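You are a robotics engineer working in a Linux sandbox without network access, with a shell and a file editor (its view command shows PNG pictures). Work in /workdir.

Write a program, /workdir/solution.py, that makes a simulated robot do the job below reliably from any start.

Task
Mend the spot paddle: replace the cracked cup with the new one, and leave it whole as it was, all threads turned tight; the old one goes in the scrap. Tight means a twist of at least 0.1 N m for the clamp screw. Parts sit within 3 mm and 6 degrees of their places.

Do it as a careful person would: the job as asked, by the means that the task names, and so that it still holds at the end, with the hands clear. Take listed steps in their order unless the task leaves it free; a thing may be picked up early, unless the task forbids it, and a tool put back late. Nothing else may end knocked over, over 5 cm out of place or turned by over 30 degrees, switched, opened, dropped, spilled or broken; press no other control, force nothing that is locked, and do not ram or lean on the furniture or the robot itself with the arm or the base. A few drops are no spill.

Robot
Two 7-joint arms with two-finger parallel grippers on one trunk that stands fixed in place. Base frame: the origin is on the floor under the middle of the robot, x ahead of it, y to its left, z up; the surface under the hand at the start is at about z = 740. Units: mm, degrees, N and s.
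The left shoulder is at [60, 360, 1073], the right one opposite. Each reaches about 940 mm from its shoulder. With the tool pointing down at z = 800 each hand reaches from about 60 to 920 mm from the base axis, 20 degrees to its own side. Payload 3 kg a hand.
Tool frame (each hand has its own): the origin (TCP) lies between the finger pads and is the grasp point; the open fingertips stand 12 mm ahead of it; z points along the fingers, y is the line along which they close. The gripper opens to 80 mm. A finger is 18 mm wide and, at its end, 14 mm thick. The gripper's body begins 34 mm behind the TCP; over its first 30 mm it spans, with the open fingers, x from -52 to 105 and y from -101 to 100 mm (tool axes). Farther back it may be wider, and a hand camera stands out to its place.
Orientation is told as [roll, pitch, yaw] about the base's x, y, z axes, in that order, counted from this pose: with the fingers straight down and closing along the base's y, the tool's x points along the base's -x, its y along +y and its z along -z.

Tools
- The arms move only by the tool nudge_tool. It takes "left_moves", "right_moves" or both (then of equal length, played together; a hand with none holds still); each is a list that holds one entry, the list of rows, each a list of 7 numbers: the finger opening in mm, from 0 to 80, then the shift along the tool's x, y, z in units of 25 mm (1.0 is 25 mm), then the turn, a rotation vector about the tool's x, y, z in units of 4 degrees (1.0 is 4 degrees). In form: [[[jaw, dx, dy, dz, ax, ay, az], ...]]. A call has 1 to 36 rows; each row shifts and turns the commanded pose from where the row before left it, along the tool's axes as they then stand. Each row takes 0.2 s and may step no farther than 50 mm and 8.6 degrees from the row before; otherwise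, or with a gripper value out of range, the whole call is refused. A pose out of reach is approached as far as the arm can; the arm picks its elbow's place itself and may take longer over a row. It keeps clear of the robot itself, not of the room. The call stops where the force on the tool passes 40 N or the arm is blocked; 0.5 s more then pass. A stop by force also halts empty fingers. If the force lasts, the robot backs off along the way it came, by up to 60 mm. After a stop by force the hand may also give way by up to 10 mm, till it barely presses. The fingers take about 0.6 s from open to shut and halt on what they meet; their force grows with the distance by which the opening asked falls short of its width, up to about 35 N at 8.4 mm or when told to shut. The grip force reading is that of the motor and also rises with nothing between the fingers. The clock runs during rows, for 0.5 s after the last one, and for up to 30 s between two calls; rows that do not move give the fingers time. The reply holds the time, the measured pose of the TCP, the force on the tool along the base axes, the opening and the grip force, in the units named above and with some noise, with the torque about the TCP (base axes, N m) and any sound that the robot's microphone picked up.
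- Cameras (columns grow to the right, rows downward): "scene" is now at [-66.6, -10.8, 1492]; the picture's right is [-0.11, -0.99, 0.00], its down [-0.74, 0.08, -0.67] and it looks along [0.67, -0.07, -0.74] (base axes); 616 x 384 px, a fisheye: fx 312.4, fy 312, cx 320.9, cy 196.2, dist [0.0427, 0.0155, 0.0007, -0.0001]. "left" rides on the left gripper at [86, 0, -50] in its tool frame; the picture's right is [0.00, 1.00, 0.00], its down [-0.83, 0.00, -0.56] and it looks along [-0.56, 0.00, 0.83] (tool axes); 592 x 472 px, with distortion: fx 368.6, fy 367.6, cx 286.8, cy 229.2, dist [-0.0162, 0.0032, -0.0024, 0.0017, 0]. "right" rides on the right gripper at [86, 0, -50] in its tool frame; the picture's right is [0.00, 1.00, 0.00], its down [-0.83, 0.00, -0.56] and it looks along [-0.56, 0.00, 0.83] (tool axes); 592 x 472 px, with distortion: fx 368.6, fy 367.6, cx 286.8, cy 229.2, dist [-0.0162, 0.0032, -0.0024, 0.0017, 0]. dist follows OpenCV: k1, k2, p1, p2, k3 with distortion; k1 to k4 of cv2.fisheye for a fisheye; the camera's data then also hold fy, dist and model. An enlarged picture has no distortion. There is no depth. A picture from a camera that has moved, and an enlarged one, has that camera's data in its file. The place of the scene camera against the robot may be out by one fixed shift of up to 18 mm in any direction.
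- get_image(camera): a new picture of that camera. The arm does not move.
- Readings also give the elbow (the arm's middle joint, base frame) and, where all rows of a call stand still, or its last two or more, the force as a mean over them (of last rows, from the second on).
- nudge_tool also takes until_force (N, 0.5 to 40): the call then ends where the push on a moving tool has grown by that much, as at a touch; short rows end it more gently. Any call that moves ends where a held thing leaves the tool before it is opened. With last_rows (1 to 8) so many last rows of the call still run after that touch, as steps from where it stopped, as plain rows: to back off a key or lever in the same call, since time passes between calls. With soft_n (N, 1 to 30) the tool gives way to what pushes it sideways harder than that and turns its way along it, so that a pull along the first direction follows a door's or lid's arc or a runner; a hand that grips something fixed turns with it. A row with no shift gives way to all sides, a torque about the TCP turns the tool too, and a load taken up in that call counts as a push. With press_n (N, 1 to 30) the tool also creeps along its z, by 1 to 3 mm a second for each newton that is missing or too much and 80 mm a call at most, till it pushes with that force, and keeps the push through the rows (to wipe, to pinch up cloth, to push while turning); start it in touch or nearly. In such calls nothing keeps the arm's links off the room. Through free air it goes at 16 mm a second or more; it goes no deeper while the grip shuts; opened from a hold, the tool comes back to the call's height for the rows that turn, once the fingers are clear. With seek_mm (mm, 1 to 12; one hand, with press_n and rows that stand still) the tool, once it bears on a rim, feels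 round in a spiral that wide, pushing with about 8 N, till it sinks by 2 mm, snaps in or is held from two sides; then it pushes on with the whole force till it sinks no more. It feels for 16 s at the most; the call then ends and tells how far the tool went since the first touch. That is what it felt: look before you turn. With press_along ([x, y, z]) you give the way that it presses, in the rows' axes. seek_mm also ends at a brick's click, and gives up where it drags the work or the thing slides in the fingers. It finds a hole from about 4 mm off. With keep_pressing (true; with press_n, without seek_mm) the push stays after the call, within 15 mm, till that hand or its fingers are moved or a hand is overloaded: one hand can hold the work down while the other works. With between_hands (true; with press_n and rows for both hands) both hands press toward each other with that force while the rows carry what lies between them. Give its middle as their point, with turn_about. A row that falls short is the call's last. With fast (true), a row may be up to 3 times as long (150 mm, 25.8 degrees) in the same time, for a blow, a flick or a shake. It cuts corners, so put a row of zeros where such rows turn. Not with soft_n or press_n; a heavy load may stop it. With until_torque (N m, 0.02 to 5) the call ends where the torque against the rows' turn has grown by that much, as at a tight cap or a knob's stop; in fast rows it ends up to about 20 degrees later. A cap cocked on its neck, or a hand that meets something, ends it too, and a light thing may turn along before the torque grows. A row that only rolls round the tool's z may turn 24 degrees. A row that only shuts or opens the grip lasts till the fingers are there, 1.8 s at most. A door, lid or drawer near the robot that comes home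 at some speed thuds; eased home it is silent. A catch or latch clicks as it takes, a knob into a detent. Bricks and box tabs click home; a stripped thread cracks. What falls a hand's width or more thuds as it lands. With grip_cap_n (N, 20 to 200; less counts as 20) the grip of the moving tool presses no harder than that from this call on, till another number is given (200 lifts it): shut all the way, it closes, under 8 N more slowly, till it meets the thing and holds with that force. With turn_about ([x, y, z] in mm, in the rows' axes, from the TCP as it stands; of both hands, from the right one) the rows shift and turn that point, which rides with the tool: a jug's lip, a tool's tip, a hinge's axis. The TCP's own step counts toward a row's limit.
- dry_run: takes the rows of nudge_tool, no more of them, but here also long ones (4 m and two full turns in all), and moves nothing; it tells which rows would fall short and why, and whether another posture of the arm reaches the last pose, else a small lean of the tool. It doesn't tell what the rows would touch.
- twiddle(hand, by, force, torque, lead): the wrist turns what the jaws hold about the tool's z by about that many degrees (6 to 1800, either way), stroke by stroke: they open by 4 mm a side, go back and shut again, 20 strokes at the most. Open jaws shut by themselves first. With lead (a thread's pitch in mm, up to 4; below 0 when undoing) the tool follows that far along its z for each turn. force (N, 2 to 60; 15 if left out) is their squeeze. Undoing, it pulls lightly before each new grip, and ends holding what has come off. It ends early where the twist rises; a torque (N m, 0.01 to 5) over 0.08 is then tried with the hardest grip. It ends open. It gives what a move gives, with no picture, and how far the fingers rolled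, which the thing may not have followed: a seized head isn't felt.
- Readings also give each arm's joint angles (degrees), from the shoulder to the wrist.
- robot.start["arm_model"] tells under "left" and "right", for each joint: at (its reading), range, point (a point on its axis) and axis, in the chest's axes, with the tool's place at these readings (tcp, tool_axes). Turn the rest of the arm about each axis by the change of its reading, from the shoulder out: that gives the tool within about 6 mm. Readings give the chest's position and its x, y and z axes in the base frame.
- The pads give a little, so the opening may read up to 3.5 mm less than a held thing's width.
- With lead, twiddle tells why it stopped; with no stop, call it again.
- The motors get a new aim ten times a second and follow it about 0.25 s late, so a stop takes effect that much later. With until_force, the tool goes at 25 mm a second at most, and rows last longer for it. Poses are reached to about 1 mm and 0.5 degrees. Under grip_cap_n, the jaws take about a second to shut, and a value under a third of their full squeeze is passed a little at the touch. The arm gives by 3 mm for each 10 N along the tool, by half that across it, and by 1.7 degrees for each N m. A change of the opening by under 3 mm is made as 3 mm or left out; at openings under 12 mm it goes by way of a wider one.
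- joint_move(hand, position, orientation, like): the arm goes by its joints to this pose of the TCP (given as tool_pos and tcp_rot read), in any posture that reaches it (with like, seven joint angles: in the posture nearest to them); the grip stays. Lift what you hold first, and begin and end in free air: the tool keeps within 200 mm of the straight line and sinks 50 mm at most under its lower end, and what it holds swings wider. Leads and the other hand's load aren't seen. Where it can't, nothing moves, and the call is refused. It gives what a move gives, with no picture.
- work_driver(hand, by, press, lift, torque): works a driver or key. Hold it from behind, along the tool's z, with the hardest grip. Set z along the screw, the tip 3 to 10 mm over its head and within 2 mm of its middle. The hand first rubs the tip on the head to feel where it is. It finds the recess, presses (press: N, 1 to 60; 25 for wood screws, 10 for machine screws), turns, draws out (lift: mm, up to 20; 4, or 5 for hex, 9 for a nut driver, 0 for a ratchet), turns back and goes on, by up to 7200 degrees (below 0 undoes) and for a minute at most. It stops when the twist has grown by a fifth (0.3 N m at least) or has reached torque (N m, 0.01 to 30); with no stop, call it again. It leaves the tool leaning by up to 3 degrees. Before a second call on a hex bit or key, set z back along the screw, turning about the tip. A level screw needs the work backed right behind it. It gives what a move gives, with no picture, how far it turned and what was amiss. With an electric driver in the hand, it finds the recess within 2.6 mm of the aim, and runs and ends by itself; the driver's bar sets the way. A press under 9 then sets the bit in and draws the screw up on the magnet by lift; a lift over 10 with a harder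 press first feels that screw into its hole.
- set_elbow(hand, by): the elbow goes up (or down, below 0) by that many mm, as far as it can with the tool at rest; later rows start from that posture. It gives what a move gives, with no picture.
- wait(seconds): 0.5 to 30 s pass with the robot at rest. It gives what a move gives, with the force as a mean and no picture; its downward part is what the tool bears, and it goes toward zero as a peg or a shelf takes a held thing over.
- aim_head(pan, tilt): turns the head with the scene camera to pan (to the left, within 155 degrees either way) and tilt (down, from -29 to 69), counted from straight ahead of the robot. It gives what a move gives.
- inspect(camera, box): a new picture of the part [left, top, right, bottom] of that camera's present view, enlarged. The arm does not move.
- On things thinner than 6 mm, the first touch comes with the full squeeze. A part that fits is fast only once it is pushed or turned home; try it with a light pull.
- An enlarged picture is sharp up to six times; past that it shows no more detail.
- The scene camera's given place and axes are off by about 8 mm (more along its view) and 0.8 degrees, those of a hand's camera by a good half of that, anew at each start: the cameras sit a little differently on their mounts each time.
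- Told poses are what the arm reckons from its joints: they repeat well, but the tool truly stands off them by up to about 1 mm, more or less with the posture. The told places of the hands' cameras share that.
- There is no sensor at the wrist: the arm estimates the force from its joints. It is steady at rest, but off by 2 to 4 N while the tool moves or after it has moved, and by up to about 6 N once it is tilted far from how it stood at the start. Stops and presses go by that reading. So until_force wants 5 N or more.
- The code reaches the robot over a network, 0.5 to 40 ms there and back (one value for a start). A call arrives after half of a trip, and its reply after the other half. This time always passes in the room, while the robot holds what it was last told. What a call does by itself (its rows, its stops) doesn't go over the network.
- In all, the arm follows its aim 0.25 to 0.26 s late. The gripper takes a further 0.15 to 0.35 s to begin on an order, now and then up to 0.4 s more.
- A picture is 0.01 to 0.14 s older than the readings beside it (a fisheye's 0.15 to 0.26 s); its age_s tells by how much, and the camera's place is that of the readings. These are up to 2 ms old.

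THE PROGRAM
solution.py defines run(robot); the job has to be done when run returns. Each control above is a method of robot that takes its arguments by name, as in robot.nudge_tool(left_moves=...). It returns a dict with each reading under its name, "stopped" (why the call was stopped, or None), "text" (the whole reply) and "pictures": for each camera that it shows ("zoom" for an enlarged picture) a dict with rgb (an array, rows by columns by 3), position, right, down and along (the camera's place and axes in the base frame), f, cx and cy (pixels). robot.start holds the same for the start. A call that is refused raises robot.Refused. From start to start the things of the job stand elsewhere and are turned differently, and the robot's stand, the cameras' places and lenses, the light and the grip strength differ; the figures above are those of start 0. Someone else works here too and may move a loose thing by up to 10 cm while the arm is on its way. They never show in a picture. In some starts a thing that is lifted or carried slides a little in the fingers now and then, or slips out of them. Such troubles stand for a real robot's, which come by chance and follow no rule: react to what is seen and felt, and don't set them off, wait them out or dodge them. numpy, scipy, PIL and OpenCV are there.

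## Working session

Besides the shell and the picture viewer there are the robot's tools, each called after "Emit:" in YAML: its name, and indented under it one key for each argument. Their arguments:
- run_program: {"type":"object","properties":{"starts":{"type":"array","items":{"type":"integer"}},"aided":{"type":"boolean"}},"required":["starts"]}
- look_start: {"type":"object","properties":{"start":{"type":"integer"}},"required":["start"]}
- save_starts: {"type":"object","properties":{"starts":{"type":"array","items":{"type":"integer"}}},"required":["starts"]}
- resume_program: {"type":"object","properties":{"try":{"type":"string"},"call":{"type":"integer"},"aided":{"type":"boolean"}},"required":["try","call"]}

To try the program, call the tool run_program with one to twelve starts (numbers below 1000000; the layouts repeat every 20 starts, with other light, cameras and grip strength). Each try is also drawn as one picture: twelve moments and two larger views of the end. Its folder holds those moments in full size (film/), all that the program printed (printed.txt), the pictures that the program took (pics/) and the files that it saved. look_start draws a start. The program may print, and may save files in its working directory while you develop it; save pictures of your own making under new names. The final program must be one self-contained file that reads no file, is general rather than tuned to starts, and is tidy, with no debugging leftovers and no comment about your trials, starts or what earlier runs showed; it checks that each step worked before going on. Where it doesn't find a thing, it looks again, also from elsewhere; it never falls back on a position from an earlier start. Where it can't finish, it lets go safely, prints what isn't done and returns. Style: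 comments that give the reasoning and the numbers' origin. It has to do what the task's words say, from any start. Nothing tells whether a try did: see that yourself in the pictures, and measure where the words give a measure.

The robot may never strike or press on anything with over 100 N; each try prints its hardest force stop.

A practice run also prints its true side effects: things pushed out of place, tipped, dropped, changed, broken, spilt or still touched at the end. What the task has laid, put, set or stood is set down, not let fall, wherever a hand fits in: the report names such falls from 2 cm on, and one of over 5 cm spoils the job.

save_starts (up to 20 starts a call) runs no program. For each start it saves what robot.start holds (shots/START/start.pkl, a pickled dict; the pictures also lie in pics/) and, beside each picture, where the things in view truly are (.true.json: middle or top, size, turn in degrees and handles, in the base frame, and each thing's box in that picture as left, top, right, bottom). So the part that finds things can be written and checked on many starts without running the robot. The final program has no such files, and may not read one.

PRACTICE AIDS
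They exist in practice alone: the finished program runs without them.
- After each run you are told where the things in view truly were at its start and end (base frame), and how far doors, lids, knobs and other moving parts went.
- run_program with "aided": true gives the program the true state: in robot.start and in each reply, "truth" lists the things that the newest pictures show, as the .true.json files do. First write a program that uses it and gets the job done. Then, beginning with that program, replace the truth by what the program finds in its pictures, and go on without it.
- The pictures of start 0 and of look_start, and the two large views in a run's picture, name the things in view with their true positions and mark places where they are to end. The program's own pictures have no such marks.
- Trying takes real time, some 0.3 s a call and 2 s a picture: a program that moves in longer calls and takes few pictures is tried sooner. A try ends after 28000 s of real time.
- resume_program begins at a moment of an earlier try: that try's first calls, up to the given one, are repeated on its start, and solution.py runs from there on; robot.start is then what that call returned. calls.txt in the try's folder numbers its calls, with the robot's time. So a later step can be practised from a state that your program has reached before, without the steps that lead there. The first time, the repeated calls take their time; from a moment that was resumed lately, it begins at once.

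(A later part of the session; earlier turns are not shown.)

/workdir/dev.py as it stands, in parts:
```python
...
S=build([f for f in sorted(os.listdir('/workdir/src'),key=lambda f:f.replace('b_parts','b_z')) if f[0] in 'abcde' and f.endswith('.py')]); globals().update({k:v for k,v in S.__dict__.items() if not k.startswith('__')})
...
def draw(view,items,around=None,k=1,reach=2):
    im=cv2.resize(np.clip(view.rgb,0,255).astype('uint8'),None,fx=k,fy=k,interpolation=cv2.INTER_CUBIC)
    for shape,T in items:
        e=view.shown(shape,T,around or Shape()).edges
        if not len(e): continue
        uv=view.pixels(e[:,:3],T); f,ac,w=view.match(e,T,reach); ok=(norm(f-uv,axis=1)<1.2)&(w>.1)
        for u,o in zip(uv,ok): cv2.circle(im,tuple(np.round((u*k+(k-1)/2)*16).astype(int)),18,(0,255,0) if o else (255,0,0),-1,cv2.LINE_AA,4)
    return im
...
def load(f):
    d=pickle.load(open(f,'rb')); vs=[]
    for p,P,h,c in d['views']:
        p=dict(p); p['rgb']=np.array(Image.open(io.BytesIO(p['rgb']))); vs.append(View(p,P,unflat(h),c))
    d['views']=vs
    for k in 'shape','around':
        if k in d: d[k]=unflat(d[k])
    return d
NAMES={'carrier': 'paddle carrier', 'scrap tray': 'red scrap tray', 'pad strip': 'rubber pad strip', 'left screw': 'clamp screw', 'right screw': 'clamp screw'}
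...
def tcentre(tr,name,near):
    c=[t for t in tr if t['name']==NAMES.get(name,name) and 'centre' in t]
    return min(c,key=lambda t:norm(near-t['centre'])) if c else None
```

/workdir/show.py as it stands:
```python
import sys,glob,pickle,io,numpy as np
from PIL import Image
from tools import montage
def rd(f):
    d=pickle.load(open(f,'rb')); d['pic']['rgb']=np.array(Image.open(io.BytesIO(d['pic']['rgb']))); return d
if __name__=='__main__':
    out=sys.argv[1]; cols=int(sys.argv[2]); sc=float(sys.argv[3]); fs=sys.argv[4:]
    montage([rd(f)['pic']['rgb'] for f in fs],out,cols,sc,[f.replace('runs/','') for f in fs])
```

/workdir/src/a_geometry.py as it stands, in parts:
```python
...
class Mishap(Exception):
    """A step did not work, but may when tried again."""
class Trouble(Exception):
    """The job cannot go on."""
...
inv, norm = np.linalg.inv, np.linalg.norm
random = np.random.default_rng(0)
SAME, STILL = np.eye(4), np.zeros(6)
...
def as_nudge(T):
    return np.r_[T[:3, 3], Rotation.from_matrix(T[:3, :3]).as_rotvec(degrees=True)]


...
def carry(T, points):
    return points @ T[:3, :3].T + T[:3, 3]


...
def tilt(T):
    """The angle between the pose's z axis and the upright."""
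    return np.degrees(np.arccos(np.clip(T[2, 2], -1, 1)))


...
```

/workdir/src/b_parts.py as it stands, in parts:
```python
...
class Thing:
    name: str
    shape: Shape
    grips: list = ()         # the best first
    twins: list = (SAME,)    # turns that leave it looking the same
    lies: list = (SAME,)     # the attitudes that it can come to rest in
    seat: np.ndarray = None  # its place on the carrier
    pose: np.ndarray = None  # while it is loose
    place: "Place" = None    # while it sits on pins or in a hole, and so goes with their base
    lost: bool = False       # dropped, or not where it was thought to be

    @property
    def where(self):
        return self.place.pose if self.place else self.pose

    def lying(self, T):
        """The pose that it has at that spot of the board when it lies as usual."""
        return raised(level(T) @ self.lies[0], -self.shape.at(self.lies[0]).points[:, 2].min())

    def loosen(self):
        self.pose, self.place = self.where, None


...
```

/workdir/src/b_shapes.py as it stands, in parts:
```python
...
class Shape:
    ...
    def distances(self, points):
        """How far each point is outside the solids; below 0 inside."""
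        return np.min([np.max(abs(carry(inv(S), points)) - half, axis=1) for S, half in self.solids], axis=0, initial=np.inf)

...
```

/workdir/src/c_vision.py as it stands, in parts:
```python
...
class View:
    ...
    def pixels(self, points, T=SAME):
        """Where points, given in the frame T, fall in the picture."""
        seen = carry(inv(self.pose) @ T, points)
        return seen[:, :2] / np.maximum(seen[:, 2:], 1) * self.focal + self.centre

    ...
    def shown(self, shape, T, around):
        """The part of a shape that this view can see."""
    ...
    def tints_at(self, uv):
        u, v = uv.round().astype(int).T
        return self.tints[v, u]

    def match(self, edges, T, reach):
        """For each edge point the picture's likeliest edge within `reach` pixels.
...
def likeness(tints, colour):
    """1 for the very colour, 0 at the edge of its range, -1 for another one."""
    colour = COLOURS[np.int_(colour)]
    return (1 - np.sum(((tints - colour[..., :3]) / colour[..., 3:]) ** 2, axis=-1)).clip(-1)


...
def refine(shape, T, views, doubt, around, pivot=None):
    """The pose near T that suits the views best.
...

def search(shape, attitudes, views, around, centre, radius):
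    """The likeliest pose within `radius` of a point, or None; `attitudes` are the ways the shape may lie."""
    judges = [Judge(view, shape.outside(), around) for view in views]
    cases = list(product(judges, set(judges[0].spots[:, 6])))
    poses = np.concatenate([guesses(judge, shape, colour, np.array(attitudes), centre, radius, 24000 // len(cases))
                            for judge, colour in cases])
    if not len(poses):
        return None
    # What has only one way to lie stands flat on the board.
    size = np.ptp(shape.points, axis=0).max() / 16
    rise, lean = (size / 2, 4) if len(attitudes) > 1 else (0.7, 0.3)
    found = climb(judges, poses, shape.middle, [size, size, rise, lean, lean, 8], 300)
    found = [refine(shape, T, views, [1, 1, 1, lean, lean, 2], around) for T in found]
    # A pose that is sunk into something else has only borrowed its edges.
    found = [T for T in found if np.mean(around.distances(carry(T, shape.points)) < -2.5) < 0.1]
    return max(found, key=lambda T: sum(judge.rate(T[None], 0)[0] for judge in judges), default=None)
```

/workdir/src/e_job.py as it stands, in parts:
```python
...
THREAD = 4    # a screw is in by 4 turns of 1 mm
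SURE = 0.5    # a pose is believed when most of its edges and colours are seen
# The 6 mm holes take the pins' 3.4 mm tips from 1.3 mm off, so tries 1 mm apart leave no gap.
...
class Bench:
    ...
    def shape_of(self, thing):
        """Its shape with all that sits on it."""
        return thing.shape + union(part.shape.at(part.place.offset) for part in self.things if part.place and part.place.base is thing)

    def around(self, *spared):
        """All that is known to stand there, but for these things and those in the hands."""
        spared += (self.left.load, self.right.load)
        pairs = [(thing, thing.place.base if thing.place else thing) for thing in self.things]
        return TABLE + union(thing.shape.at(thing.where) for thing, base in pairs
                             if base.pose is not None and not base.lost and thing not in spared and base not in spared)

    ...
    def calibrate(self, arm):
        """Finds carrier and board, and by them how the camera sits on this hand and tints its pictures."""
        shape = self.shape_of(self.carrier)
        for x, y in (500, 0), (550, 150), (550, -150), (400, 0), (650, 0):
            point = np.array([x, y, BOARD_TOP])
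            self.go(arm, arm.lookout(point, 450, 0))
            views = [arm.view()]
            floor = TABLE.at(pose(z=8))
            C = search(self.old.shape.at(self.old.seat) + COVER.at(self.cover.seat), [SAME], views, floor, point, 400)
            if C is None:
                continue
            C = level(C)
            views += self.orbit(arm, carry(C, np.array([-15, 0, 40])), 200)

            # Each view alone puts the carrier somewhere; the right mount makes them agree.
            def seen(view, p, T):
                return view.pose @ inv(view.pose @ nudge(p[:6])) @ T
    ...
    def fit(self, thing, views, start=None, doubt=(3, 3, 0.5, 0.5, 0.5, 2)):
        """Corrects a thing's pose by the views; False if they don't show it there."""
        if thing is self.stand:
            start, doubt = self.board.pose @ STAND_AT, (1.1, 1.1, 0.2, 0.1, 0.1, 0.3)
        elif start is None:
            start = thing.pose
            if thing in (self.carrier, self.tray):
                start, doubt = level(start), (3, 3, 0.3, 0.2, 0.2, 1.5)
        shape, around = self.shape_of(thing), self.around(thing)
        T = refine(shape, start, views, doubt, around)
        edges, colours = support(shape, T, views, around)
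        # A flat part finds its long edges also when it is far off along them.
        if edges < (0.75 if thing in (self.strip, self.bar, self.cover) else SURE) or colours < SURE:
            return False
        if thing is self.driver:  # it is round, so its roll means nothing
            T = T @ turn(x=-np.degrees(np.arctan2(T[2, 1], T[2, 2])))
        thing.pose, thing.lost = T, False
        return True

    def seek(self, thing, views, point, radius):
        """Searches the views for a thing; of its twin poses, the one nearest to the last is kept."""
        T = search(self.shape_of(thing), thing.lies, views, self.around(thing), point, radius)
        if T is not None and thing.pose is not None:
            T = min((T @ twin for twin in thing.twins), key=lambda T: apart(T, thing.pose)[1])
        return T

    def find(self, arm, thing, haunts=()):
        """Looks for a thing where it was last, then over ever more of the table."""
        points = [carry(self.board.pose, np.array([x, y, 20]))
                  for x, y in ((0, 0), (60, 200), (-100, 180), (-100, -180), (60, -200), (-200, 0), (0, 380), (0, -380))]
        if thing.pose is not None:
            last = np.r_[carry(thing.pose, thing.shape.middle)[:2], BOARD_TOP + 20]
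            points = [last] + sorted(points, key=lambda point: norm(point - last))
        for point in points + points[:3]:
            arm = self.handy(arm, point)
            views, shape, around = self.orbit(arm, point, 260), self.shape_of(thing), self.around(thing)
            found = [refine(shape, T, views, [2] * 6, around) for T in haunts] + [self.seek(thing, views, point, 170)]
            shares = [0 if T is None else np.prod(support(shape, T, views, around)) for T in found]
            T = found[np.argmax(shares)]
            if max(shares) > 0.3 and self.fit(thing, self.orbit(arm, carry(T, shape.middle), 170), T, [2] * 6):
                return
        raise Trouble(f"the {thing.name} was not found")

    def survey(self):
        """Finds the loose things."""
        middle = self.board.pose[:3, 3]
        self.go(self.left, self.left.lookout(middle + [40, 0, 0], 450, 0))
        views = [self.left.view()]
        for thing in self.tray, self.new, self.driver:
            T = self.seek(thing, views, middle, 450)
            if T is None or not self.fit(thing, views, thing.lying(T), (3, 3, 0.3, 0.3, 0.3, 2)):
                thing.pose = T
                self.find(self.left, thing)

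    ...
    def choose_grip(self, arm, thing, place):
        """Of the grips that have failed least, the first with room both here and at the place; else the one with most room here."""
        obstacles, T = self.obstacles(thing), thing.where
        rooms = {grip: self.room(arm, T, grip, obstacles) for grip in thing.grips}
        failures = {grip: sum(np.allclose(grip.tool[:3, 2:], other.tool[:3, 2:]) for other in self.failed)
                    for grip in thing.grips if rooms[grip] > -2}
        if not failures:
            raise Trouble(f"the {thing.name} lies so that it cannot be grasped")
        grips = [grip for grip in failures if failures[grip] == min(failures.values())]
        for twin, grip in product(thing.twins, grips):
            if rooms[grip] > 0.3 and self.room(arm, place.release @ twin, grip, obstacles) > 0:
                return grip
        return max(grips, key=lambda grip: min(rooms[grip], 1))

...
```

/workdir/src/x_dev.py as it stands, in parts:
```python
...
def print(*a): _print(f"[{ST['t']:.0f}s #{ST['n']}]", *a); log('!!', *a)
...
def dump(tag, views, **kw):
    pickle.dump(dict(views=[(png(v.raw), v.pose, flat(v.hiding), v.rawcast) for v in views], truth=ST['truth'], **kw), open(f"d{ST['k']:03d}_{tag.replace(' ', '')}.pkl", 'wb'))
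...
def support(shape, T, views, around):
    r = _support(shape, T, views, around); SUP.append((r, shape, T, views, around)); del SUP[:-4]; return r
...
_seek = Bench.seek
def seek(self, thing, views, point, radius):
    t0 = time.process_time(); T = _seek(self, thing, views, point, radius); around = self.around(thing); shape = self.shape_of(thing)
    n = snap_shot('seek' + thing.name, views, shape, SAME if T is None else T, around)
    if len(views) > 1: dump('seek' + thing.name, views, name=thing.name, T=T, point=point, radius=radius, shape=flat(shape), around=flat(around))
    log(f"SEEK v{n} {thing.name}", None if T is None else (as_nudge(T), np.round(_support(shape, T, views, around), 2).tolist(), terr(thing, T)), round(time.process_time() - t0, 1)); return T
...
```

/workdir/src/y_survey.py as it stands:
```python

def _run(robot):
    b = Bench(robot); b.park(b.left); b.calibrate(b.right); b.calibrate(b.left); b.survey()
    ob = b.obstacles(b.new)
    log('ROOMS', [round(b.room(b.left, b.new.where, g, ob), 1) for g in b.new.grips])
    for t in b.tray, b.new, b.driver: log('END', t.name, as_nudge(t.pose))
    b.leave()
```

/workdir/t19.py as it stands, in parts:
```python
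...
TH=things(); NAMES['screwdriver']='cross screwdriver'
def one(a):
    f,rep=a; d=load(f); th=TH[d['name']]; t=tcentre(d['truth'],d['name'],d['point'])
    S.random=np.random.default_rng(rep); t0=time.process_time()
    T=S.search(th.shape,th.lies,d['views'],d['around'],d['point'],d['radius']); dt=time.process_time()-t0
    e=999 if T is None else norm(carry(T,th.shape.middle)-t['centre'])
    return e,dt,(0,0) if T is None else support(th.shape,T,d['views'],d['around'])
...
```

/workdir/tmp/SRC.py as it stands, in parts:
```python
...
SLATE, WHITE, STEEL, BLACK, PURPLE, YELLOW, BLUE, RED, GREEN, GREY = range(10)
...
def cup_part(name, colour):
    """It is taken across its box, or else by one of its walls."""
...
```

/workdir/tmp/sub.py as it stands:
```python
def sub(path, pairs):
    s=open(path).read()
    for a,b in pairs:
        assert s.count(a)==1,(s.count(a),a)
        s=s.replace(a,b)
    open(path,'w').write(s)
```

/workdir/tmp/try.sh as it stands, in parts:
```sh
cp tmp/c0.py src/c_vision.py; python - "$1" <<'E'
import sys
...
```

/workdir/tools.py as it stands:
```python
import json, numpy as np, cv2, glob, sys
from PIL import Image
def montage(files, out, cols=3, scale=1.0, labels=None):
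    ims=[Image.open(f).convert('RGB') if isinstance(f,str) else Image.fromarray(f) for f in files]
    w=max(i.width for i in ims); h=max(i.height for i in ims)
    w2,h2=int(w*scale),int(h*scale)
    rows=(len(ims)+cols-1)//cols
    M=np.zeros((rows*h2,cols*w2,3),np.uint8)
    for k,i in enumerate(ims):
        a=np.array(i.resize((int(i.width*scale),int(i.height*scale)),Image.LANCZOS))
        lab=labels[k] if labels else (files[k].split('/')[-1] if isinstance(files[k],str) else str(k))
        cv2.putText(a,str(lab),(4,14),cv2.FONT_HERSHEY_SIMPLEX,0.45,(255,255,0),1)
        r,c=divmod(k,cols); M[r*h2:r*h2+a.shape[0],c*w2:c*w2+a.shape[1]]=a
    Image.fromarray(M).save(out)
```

View /workdir/tmp/m.png

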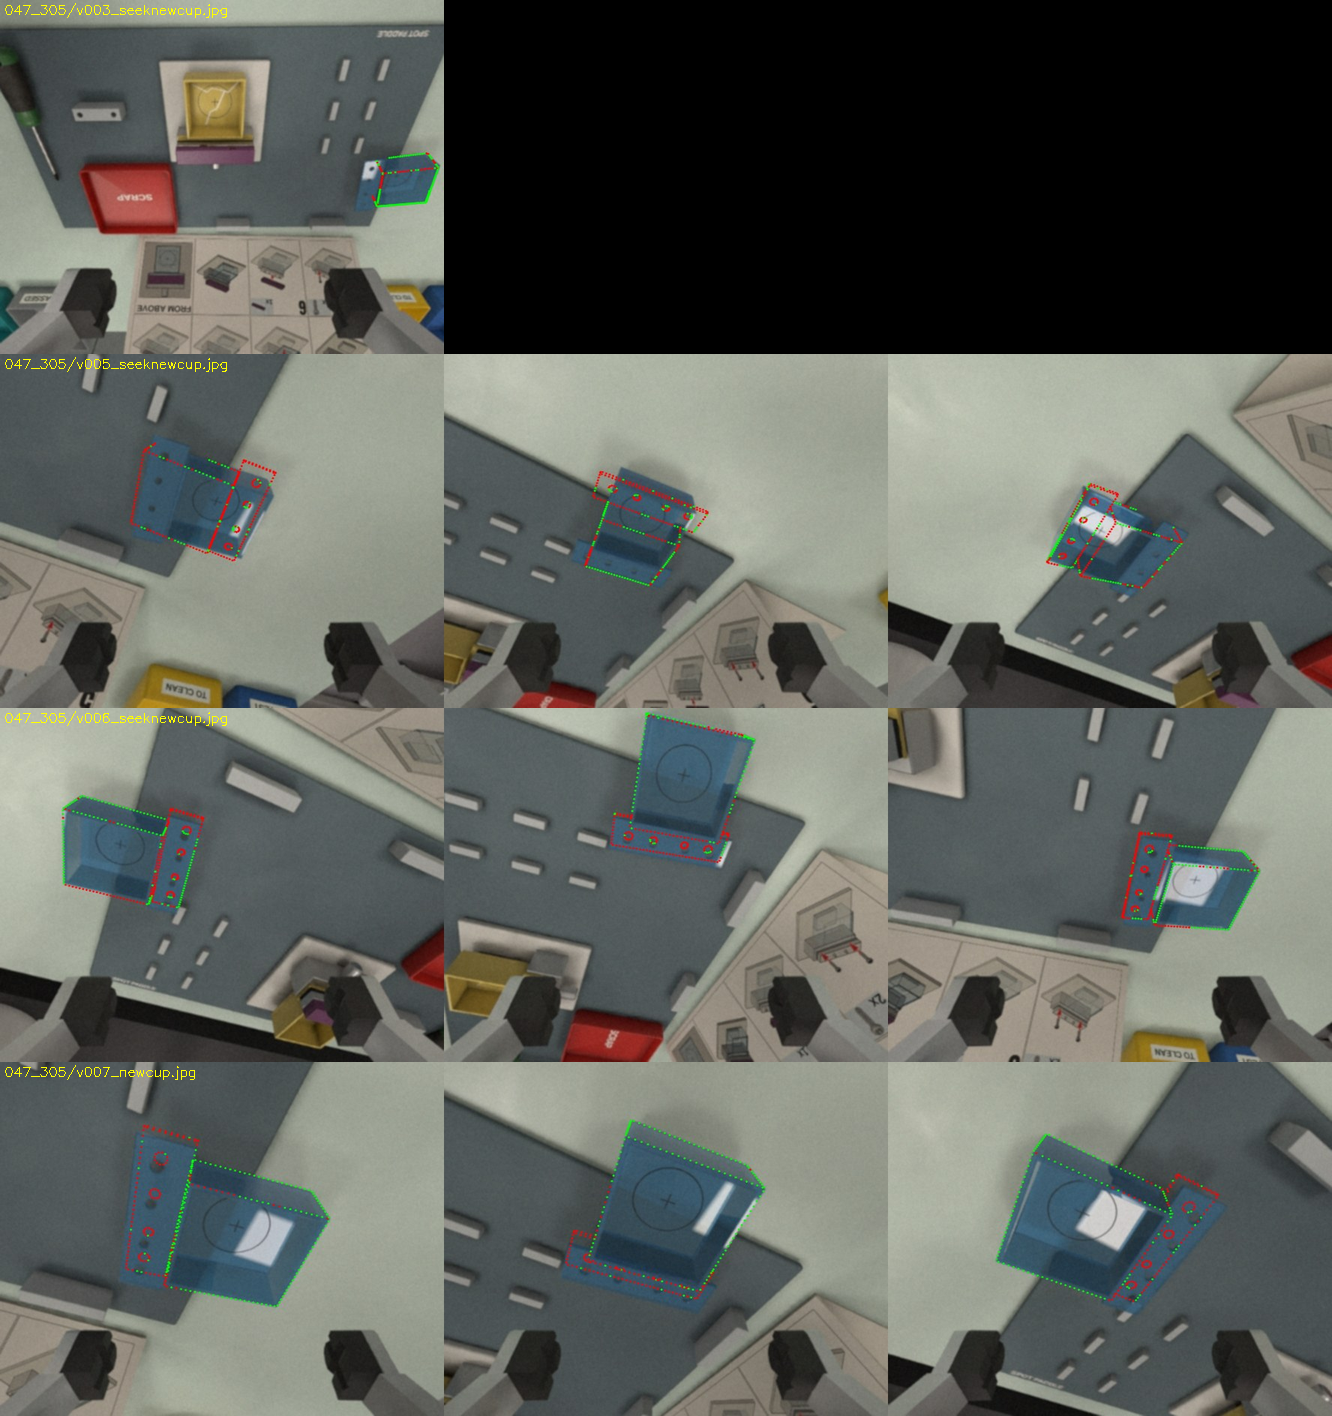

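```bash
cd /workdir && export OMP_NUM_THREADS=1 && ls runs/047_start305/*.pkl && cat > t21.py <<'E'
from dev import *
th=cup_part('n',BLUE)
for f in sorted(glob.glob('runs/047_start305/d*newcup.pkl')):
    d=load(f); pt=d.get('point',np.array([520,0,748.])); rad=d.get('radius',450)
    t=tcentre(d['truth'],d['name'],pt)
    for lies in th.lies[:1],th.lies:
        for rep in range(3):
            S.random=np.random.default_rng(rep); t0=time.process_time()
            T=S.search(th.shape,lies,d['views'],d['around'],pt,rad)
            print(f[-22:],len(lies),None if T is None else (round(norm(carry(T,th.shape.middle)-t['centre']),1),round(tilt(T)),np.round(support(th.shape,T,d['views'],d['around']),2)),round(time.process_time()-t0,1))
E
python t21.py
```

```text
runs/047_start305/d004_fitnewcup.pkl
runs/047_start305/d005_seeknewcup.pkl
runs/047_start305/d006_seeknewcup.pkl
runs/047_start305/d007_fitnewcup.pkl
runs/047_start305/d009_fitscrewdriver.pkl
runs/047_start305/d010_seekscrewdriver.pkl
runs/047_start305/d011_fitscrewdriver.pkl
305/d004_fitnewcup.pkl 1 (np.float64(9.4), 1, array([0.67, 0.73])) 2.4
305/d004_fitnewcup.pkl 1 (np.float64(11.7), 1, array([0.49, 0.76])) 2.5
305/d004_fitnewcup.pkl 1 (np.float64(6.4), 0, array([0.71, 0.73])) 2.8
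305/d004_fitnewcup.pkl 13 (np.float64(29.0), 173, array([0.61, 0.99])) 2.9
305/d004_fitnewcup.pkl 13 (np.float64(21.7), 8, array([0.4 , 0.85])) 3.0
305/d004_fitnewcup.pkl 13 (np.float64(26.2), 171, array([0.75, 0.91])) 3.0
05/d005_seeknewcup.pkl 1 (np.float64(1.0), 0, array([0.81, 0.83])) 8.2
05/d005_seeknewcup.pkl 1 (np.float64(1.0), 0, array([0.8 , 0.84])) 8.4
05/d005_seeknewcup.pkl 1 (np.float64(0.9), 1, array([0.82, 0.84])) 8.1
05/d005_seeknewcup.pkl 13 (np.float64(1.0), 0, array([0.82, 0.84])) 9.0
05/d005_seeknewcup.pkl 13 (np.float64(1.1), 180, array([0.57, 0.85])) 8.7
05/d005_seeknewcup.pkl 13 (np.float64(1.1), 179, array([0.57, 0.85])) 8.9
05/d006_seeknewcup.pkl 1 (np.float64(0.8), 1, array([0.79, 0.83])) 8.0
05/d006_seeknewcup.pkl 1 (np.float64(0.6), 0, array([0.82, 0.84])) 8.4
05/d006_seeknewcup.pkl 1 (np.float64(0.7), 0, array([0.82, 0.83])) 8.0
05/d006_seeknewcup.pkl 13 (np.float64(1.5), 178, array([0.33, 0.9 ])) 8.2
05/d006_seeknewcup.pkl 13 (np.float64(1.9), 174, array([0.35, 0.9 ])) 8.4
05/d006_seeknewcup.pkl 13 (np.float64(2.6), 178, array([0.37, 0.93])) 8.3
305/d007_fitnewcup.pkl 1 (np.float64(1.3), 0, array([0.76, 0.8 ])) 8.1
305/d007_fitnewcup.pkl 1 (np.float64(1.3), 0, array([0.75, 0.8 ])) 7.2
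305/d007_fitnewcup.pkl 1 (np.float64(1.3), 0, array([0.76, 0.81])) 7.7
305/d007_fitnewcup.pkl 13 (np.float64(1.9), 177, array([0.42, 0.87])) 8.0
305/d007_fitnewcup.pkl 13 (np.float64(6.1), 173, array([0.32, 0.88])) 8.2
305/d007_fitnewcup.pkl 13 (np.float64(1.3), 180, array([0.54, 0.85])) 8.0
```

```bash
cd /workdir && export OMP_NUM_THREADS=1 && cat > t22.py <<'E'
from dev import *
import re
from multiprocessing import Pool
from t19 import TH
NAMES['screwdriver']='cross screwdriver'
def one(a):
    f,rep=a; d=load(f); th=TH[d['name']]; t=tcentre(d['truth'],d['name'],d['point']); out=[]
    for lies in th.lies[:1],th.lies:
        S.random=np.random.default_rng(rep)
        T=S.search(th.shape,lies,d['views'],d['around'],d['point'],d['radius'])
        if T is None: out.append((999,0,0,0)); continue
        e=norm(carry(T,th.shape.middle)-t['centre'])
        out.append((e,tilt(T),*support(th.shape,T,d['views'],d['around'])))
    return out
if __name__=='__main__':
    pat=sys.argv[1]; reps=int(sys.argv[2]); fs=[]; seen=set()
    for f in sorted(glob.glob('runs/0[2-9][0-9]_*/d*seek*.pkl')):
        if not re.search(pat,f): continue
        d=pickle.load(open(f,'rb'))
        if d['name'] not in TH or 'around' not in d: continue
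        t=tcentre(d['truth'],d['name'],d['point'])
        if t is None or norm((t['centre']-d['point'])[:2])>d['radius']-20: continue
        key=(os.path.dirname(f),d['name'],tuple(np.round(np.array(t['centre'])/5)))
        if key in seen: continue
        seen.add(key); fs.append((f,t))
    print(len(fs),flush=True)
    with Pool(2) as p: res=p.map(one,[(f,r) for f,_ in fs for r in range(reps)],1)
    pickle.dump((fs,res),open('tmp/t22.pkl','wb'))
    n=np.zeros(3,int)
    for i,(f,t) in enumerate(fs):
        for r in res[i*reps:(i+1)*reps]:
            good=[x[0]<7 and (('cup' not in f) or abs(x[1]-t['tilt'])<15) for x in r]; k=int(np.argmax([x[2]*x[3] for x in r])); n+=[good[0],good[1],good[k]]
            if good[k]!=good[1] or not good[k]: print(f[5:],t['tilt'],np.round(r,2).tolist(),good,k)
    print('usual, all, best',n,'of',len(res))
E
time python t22.py . 1
```

```text
87
033_start164/d004_seeknewcup.pkl 9 [[2.03, 0.11, 0.51, 0.73], [2.12, 172.6, 0.54, 0.77]] [np.True_, np.False_] 1
034_start184/d004_seeknewcup.pkl 9 [[0.45, 0.32, 0.49, 0.7], [1.82, 171.56, 0.49, 0.75]] [np.True_, np.False_] 1
038_start200/d013_seekscrewdriver.pkl 9 [[276.97, 2.25, 0.0, 1.0], [8.85, 8.78, 0.57, 0.58]] [np.False_, np.False_] 1
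043_start224/d005_seeknewcup.pkl 9 [[2.53, 0.42, 0.45, 0.73], [3.01, 168.9, 0.41, 0.81]] [np.True_, np.False_] 1
044_start240/d049_seekclampbar.pkl 0 [[0.97, 0.55, 0.93, 0.7], [21.04, 0.68, 0.69, 0.72]] [True, np.False_] 0
044_start244/d021_seekclampbar.pkl 7 [[80.76, 0.85, 0.59, 0.45], [75.42, 113.73, 0.48, 0.96]] [np.False_, np.False_] 1
044_start245/d084_seekscrewdriver.pkl 31 [[289.06, 1.52, 0.2, 0.38], [205.44, 29.9, 0.04, 0.62]] [np.False_, np.False_] 0
usual, all, best [55 80 81] of 87
real	9m33.003s
user	17m45.889s
sys	0m2.784s
```

```bash
cd /workdir && export OMP_NUM_THREADS=1 && cp -r src old/v6 && python - <<'E'
import sys; sys.path.insert(0,'tmp')
from sub import sub
sub('src/c_vision.py',[
('''def search(shape, attitudes, views, around, centre, radius):
    """The likeliest pose within `radius` of a point, or None; `attitudes` are the ways the shape may lie."""
''','''def search(shape, attitudes, views, around, centre, radius, flat):
    """The likeliest pose within `radius` of a point, or None.

    The shape lies in about one of the `attitudes`; `flat` tells that it can't lean on anything.
    """
'''),
('''    # What has only one way to lie stands flat on the board.
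    size = np.ptp(shape.points, axis=0).max() / 16
    rise, lean = (size / 2, 4) if len(attitudes) > 1 else (0.7, 0.3)
''','''    size = np.ptp(shape.points, axis=0).max() / 16
    rise, lean = (0.7, 0.3) if flat else (size / 2, 4)
'''),
])
E
sed -i "s/d\['point'\],d\['radius'\])$/d['point'],d['radius'],False)/" t22.py && sed -i "s/if good\[k\]!=good\[1\] or not good\[k\]:/if not all(good) or '-v' in sys.argv:/" t22.py && grep -n "S.search" t22.py && time python t22.py 'newcup' 2 -v
```

```text
10:        T=S.search(th.shape,lies,d['views'],d['around'],d['point'],d['radius'],False)
18
027_start124/d005_seeknewcup.pkl 9 [[0.61, 9.42, 0.89, 0.63], [0.61, 9.39, 0.89, 0.63]] [np.True_, np.True_] 1
027_start124/d005_seeknewcup.pkl 9 [[0.59, 9.41, 0.88, 0.64], [0.59, 9.4, 0.88, 0.64]] [np.True_, np.True_] 1
028_start124/d005_seeknewcup.pkl 9 [[0.96, 9.16, 0.9, 0.62], [2.24, 7.83, 0.65, 0.69]] [np.True_, np.True_] 0
028_start124/d005_seeknewcup.pkl 9 [[0.95, 9.12, 0.9, 0.62], [0.93, 9.13, 0.9, 0.62]] [np.True_, np.True_] 1
031_start142/d004_seeknewcup.pkl 0 [[0.81, 0.37, 0.88, 0.86], [0.8, 0.35, 0.89, 0.86]] [np.True_, np.True_] 1
031_start142/d004_seeknewcup.pkl 0 [[0.79, 0.34, 0.89, 0.86], [0.79, 0.35, 0.89, 0.86]] [np.True_, np.True_] 1
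031_start144/d004_seeknewcup.pkl 9 [[1.48, 9.36, 0.9, 0.62], [1.52, 9.3, 0.9, 0.62]] [np.True_, np.True_] 1
031_start144/d004_seeknewcup.pkl 9 [[1.25, 6.32, 0.68, 0.68], [0.99, 3.0, 0.59, 0.73]] [np.True_, np.True_] 0
033_start162/d031_seeknewcup.pkl 0 [[1.26, 0.33, 0.87, 0.99], [1.26, 0.36, 0.87, 0.99]] [np.True_, np.True_] 1
033_start162/d031_seeknewcup.pkl 0 [[1.24, 0.32, 0.87, 0.99], [1.25, 0.36, 0.87, 0.99]] [np.True_, np.True_] 1
033_start164/d004_seeknewcup.pkl 9 [[1.1, 9.2, 0.91, 0.65], [2.12, 172.6, 0.54, 0.77]] [np.True_, np.False_] 0
033_start164/d004_seeknewcup.pkl 9 [[1.12, 9.14, 0.91, 0.65], [1.18, 9.03, 0.91, 0.65]] [np.True_, np.True_] 1
033_start172/d031_seeknewcup.pkl 0 [[1.22, 0.06, 0.9, 0.91], [1.26, 0.08, 0.91, 0.91]] [np.True_, np.True_] 1
033_start172/d031_seeknewcup.pkl 0 [[1.25, 0.06, 0.9, 0.91], [1.23, 0.06, 0.91, 0.91]] [np.True_, np.True_] 1
034_start180/d031_seeknewcup.pkl 8 [[0.58, 7.6, 0.88, 0.87], [0.59, 7.58, 0.88, 0.87]] [np.True_, np.True_] 1
034_start180/d031_seeknewcup.pkl 8 [[0.56, 7.53, 0.87, 0.87], [0.59, 7.5, 0.87, 0.87]] [np.True_, np.True_] 1
034_start182/d033_seeknewcup.pkl 35 [[5.35, 26.26, 0.44, 0.82], [3.12, 35.61, 0.55, 0.83]] [np.True_, np.True_] 1
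034_start182/d033_seeknewcup.pkl 35 [[9.42, 30.3, 0.28, 0.89], [0.54, 34.7, 0.84, 0.84]] [np.False_, np.True_] 1
034_start184/d004_seeknewcup.pkl 9 [[0.92, 9.33, 0.88, 0.61], [1.82, 171.56, 0.49, 0.75]] [np.True_, np.False_] 0
034_start184/d004_seeknewcup.pkl 9 [[0.92, 9.34, 0.88, 0.61], [6.58, 168.23, 0.42, 0.84]] [np.True_, np.False_] 0
043_start224/d005_seeknewcup.pkl 9 [[1.5, 9.4, 0.82, 0.62], [3.01, 168.9, 0.41, 0.81]] [np.True_, np.False_] 0
043_start224/d005_seeknewcup.pkl 9 [[1.03, 9.5, 0.75, 0.65], [1.42, 9.47, 0.82, 0.62]] [np.True_, np.True_] 1
044_start242/d038_seeknewcup.pkl 0 [[0.36, 0.28, 0.89, 0.83], [0.34, 0.27, 0.89, 0.83]] [np.True_, np.True_] 1
044_start242/d038_seeknewcup.pkl 0 [[0.34, 0.26, 0.89, 0.83], [0.34, 0.14, 0.89, 0.83]] [np.True_, np.True_] 1
044_start242/d042_seeknewcup.pkl 0 [[0.83, 0.04, 0.88, 0.82], [0.81, 0.04, 0.88, 0.82]] [np.True_, np.True_] 1
044_start242/d042_seeknewcup.pkl 0 [[0.8, 0.05, 0.87, 0.81], [0.82, 0.09, 0.88, 0.81]] [np.True_, np.True_] 1
044_start243/d042_seeknewcup.pkl 36 [[2.34, 13.44, 0.31, 0.9], [1.14, 35.68, 0.87, 0.98]] [np.False_, np.True_] 1
044_start243/d042_seeknewcup.pkl 36 [[3.37, 16.23, 0.26, 0.91], [1.15, 35.68, 0.86, 0.98]] [np.False_, np.True_] 1
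044_start247/d038_seeknewcup.pkl 0 [[0.79, 0.17, 0.92, 0.9], [0.81, 0.15, 0.92, 0.9]] [np.True_, np.True_] 0
044_start247/d038_seeknewcup.pkl 0 [[0.8, 0.14, 0.92, 0.9], [0.79, 0.14, 0.92, 0.9]] [np.True_, np.True_] 1
044_start248/d035_seeknewcup.pkl 0 [[1.38, 0.23, 0.93, 0.94], [1.37, 0.24, 0.93, 0.94]] [np.True_, np.True_] 0
044_start248/d035_seeknewcup.pkl 0 [[1.38, 0.4, 0.91, 0.94], [1.33, 0.29, 0.92, 0.94]] [np.True_, np.True_] 1
044_start249/d033_seeknewcup.pkl 19 [[0.96, 17.41, 0.7, 0.89], [1.3, 19.28, 0.83, 0.86]] [np.True_, np.True_] 1
044_start249/d033_seeknewcup.pkl 19 [[1.32, 19.27, 0.83, 0.86], [1.38, 18.74, 0.83, 0.87]] [np.True_, np.True_] 1
047_start305/d005_seeknewcup.pkl 0 [[1.04, 0.55, 0.81, 0.84], [1.02, 0.12, 0.82, 0.84]] [np.True_, np.True_] 1
047_start305/d005_seeknewcup.pkl 0 [[1.0, 0.15, 0.82, 0.83], [1.06, 179.53, 0.57, 0.85]] [np.True_, np.False_] 0
usual, all, best [33 31 36] of 36
real	5m36.391s
user	10m29.736s
sys	0m1.199s
```

```bash
cd /workdir && export OMP_NUM_THREADS=1 && cat > t23.py <<'E'
from dev import *
th=cup_part('n',BLUE); ims=[]
for f in 'runs/043_start224/d005_seeknewcup.pkl','runs/034_start184/d004_seeknewcup.pkl':
    d=load(f); T=S.search(th.shape,th.lies[:1],d['views'],d['around'],d['point'],d['radius'],False)
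    tops = th.shape.spots[th.shape.spots[:, 3:6] @ T[2, :3] > 0.5]
    print(as_nudge(T),support(th.shape,T,d['views'],d['around']),np.sum(d['around'].distances(carry(T, tops[:, :3] - tops[:, 3:6])) < 0),len(tops))
    for v in d['views']:
        im=draw(v,[(th.shape,T)],d['around']); sh=v.shown(th.shape,T,d['around']); uv=v.pixels(sh.spots[:,:3],T); l=likeness(v.tints_at(uv),sh.spots[:,6])
        for u,o in zip(uv,l): cv2.circle(im,tuple(np.round(u).astype(int)),2,(255,255,0) if o>0 else (255,0,255),-1)
        print(np.median(v.tints_at(uv)[l<=0],0),np.median(v.tints_at(uv)[l>0],0)); ims.append(im)
montage(ims,'tmp/m.png',3,0.85)
E
python t23.py
```

```text
[706.47 180.68 772.41  -9.3   -1.58 -18.65] (np.float64(0.824357912178956), np.float64(0.6234718826405868)) 0 97
[-0.15  0.05  5.  ] [-0.45  0.22  4.68]
[-0.15  0.04  5.04] [-0.4   0.21  4.69]
[-0.16  0.05  4.87] [-0.41  0.21  4.65]
[707.1  180.69 772.43  -9.18  -1.6  -18.62] (np.float64(0.8765534382767192), np.float64(0.6063569682151589)) 0 97
[-0.13  0.02  5.  ] [-0.44  0.18  4.78]
[-0.12  0.02  4.95] [-0.4   0.18  4.61]
[-0.14  0.04  4.83] [-0.41  0.19  4.57]
```

View /workdir/tmp/m.png

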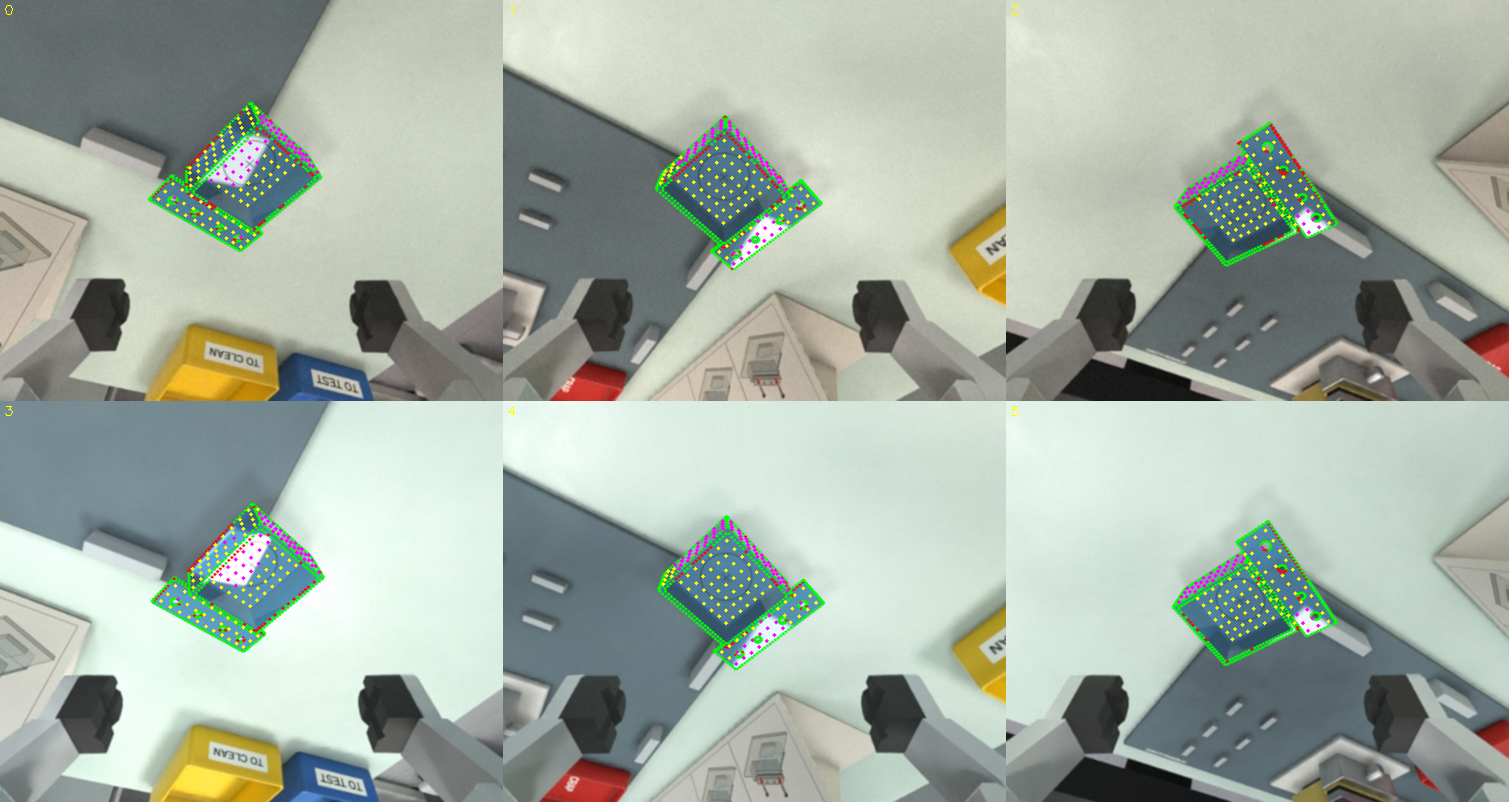

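```bash
cd /workdir && cat runs/0[34]*/log.txt | grep "^FIT" | python -c "
import sys,re
rows=[]
for l in sys.stdin:
    m=re.match(r'FIT v\d+ (.*) (True|False) ([\d.]+) ([\d.]+) at',l)
    if not m: continue
    e=re.search(r'ERR.*',l); rows.append((m[1],m[2],float(m[3]),float(m[4]),e[0] if e else ''))
print(len(rows))
for r in sorted(rows,key=lambda r:r[3]):
    need=.75 if r[0] in('pad strip','clamp bar','screw cover') else .5
    if r[2]>=need and r[3]<.58: print(r)
"
```

```text
2759
('carrier', 'False', 0.8, 0.2, 'ERR [-0.1 -0.1 -0.4] yaw 0.6 tilt 0/0')
('clamp bar', 'False', 0.83, 0.24, 'ERR [  32.7 -181.3   33. ] yaw -0.8 tilt 0/0')
('clamp bar', 'False', 0.79, 0.28, 'ERR [  9.6 -71.4   8.5] yaw 0.4 tilt 1/41')
('scrap tray', 'False', 0.86, 0.33, 'ERR [1.7 0.3 0.6] yaw 89.6 tilt 0/0')
('scrap tray', 'False', 0.94, 0.42, 'ERR [-0.3  0.4  0.6] yaw 89.8 tilt 0/0')
('carrier', 'False', 0.89, 0.42, 'ERR [ 0.6 -0.6 -2.2] yaw 0.2 tilt 1/0')
('scrap tray', 'False', 0.85, 0.42, 'ERR [-0.   0.1  0.4] yaw 90.0 tilt 0/0')
('scrap tray', 'False', 0.87, 0.42, 'ERR [-0.2  0.2  0.5] yaw 89.9 tilt 0/0')
('scrap tray', 'False', 0.84, 0.44, 'ERR [-0.6  0.3  0.5] yaw 89.7 tilt 0/0')
('scrap tray', 'True', 0.81, 0.52, 'ERR [-0.3  0.1  0.6] yaw 89.8 tilt 0/0')
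('clamp bar', 'True', 0.88, 0.54, 'ERR [-0.2  0.5  0.5] yaw 0.2 tilt 0/0')
('carrier', 'True', 0.83, 0.55, 'ERR [ 0.6 -0.6 -2.5] yaw 0.1 tilt 1/0')
('carrier', 'True', 0.85, 0.55, 'ERR [-0.2 -0.1 -0.4] yaw 0.1 tilt 0/0')
('clamp bar', 'True', 0.87, 0.55, 'ERR [-0.3 -0.2 -0.7] yaw 0.3 tilt 6/6')
('screwdriver', 'True', 0.66, 0.56, 'ERR [-6.6  5.8 -0.9] yaw 87.9 tilt 2/0')
('scrap tray', 'True', 0.87, 0.57, 'ERR [-0.5 -0.8  0.8] yaw -89.9 tilt 0/0')
```

```bash
cd /workdir && python - <<'E'
import sys; sys.path.insert(0,'tmp')
from sub import sub
sub('src/e_job.py',[
('''[SAME], views, floor, point, 400)''','''[SAME], views, floor, point, 400, flat=True)'''),
('''        # A flat part finds its long edges also when it is far off along them.
        if edges < (0.75 if thing in (self.strip, self.bar, self.cover) else SURE) or colours < SURE:
''','''        # A flat part finds its long edges also when it is far off along them,
        # and glare may take the colour from over half of a glossy thing.
        if edges < (0.75 if thing in (self.strip, self.bar, self.cover) else SURE) or colours < 0.4:
'''),
('''SURE = 0.5    # a pose is believed when most of its edges and colours are seen''','''SURE = 0.5    # a pose is believed when most of its edges are seen'''),
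('''    def seek(self, thing, views, point, radius):
        """Searches the views for a thing; of its twin poses, the one nearest to the last is kept."""
        T = search(self.shape_of(thing), thing.lies, views, self.around(thing), point, radius)
''','''    def seek(self, thing, attitudes, views, point, radius):
        """Searches the views for a thing; of its twin poses, the one nearest to the last is kept."""
        T = search(self.shape_of(thing), attitudes, views, self.around(thing), point, radius, flat=len(thing.lies) == 1)
'''),
('''            found = [refine(shape, T, views, [2] * 6, around) for T in haunts] + [self.seek(thing, views, point, 170)]
''','''            # The usual attitude gets a search to itself: upside down, a cup shows much the same outline.
            found = [self.seek(thing, thing.lies[:count], views, point, 170) for count in {1, len(thing.lies)}]
            found += [refine(shape, T, views, [2] * 6, around) for T in haunts]
'''),
('''            T = self.seek(thing, views, middle, 450)''','''            T = self.seek(thing, thing.lies[:1], views, middle, 450)'''),
('''            raise Trouble(f"the {thing.name} lies so that it cannot be grasped")''','''            thing.lost = not thing.place  # it may have been misjudged
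            raise Mishap(f"the {thing.name} lies so that it cannot be grasped")'''),
])
sub('src/b_parts.py',[
('''# the attitudes that it can come to rest in''','''# the attitudes that it can come to rest in, the usual one first'''),
])
sub('src/x_dev.py',[
('def seek(self, thing, views, point, radius):','def seek(self, thing, att, views, point, radius):'),
('_seek(self, thing, views, point, radius)','_seek(self, thing, att, views, point, radius)'),
('if len(views) > 1: dump(\'seek\'','if len(views) > 1 and len(att) == len(thing.lies): dump(\'seek\''),
])
E
sed -i "s/d\['point'\],d\['radius'\]); dt/d['point'],d['radius'],False); dt/" t19.py; ./mk.sh x_dev.py y_survey.py
```

```text
1639 solution.py
```

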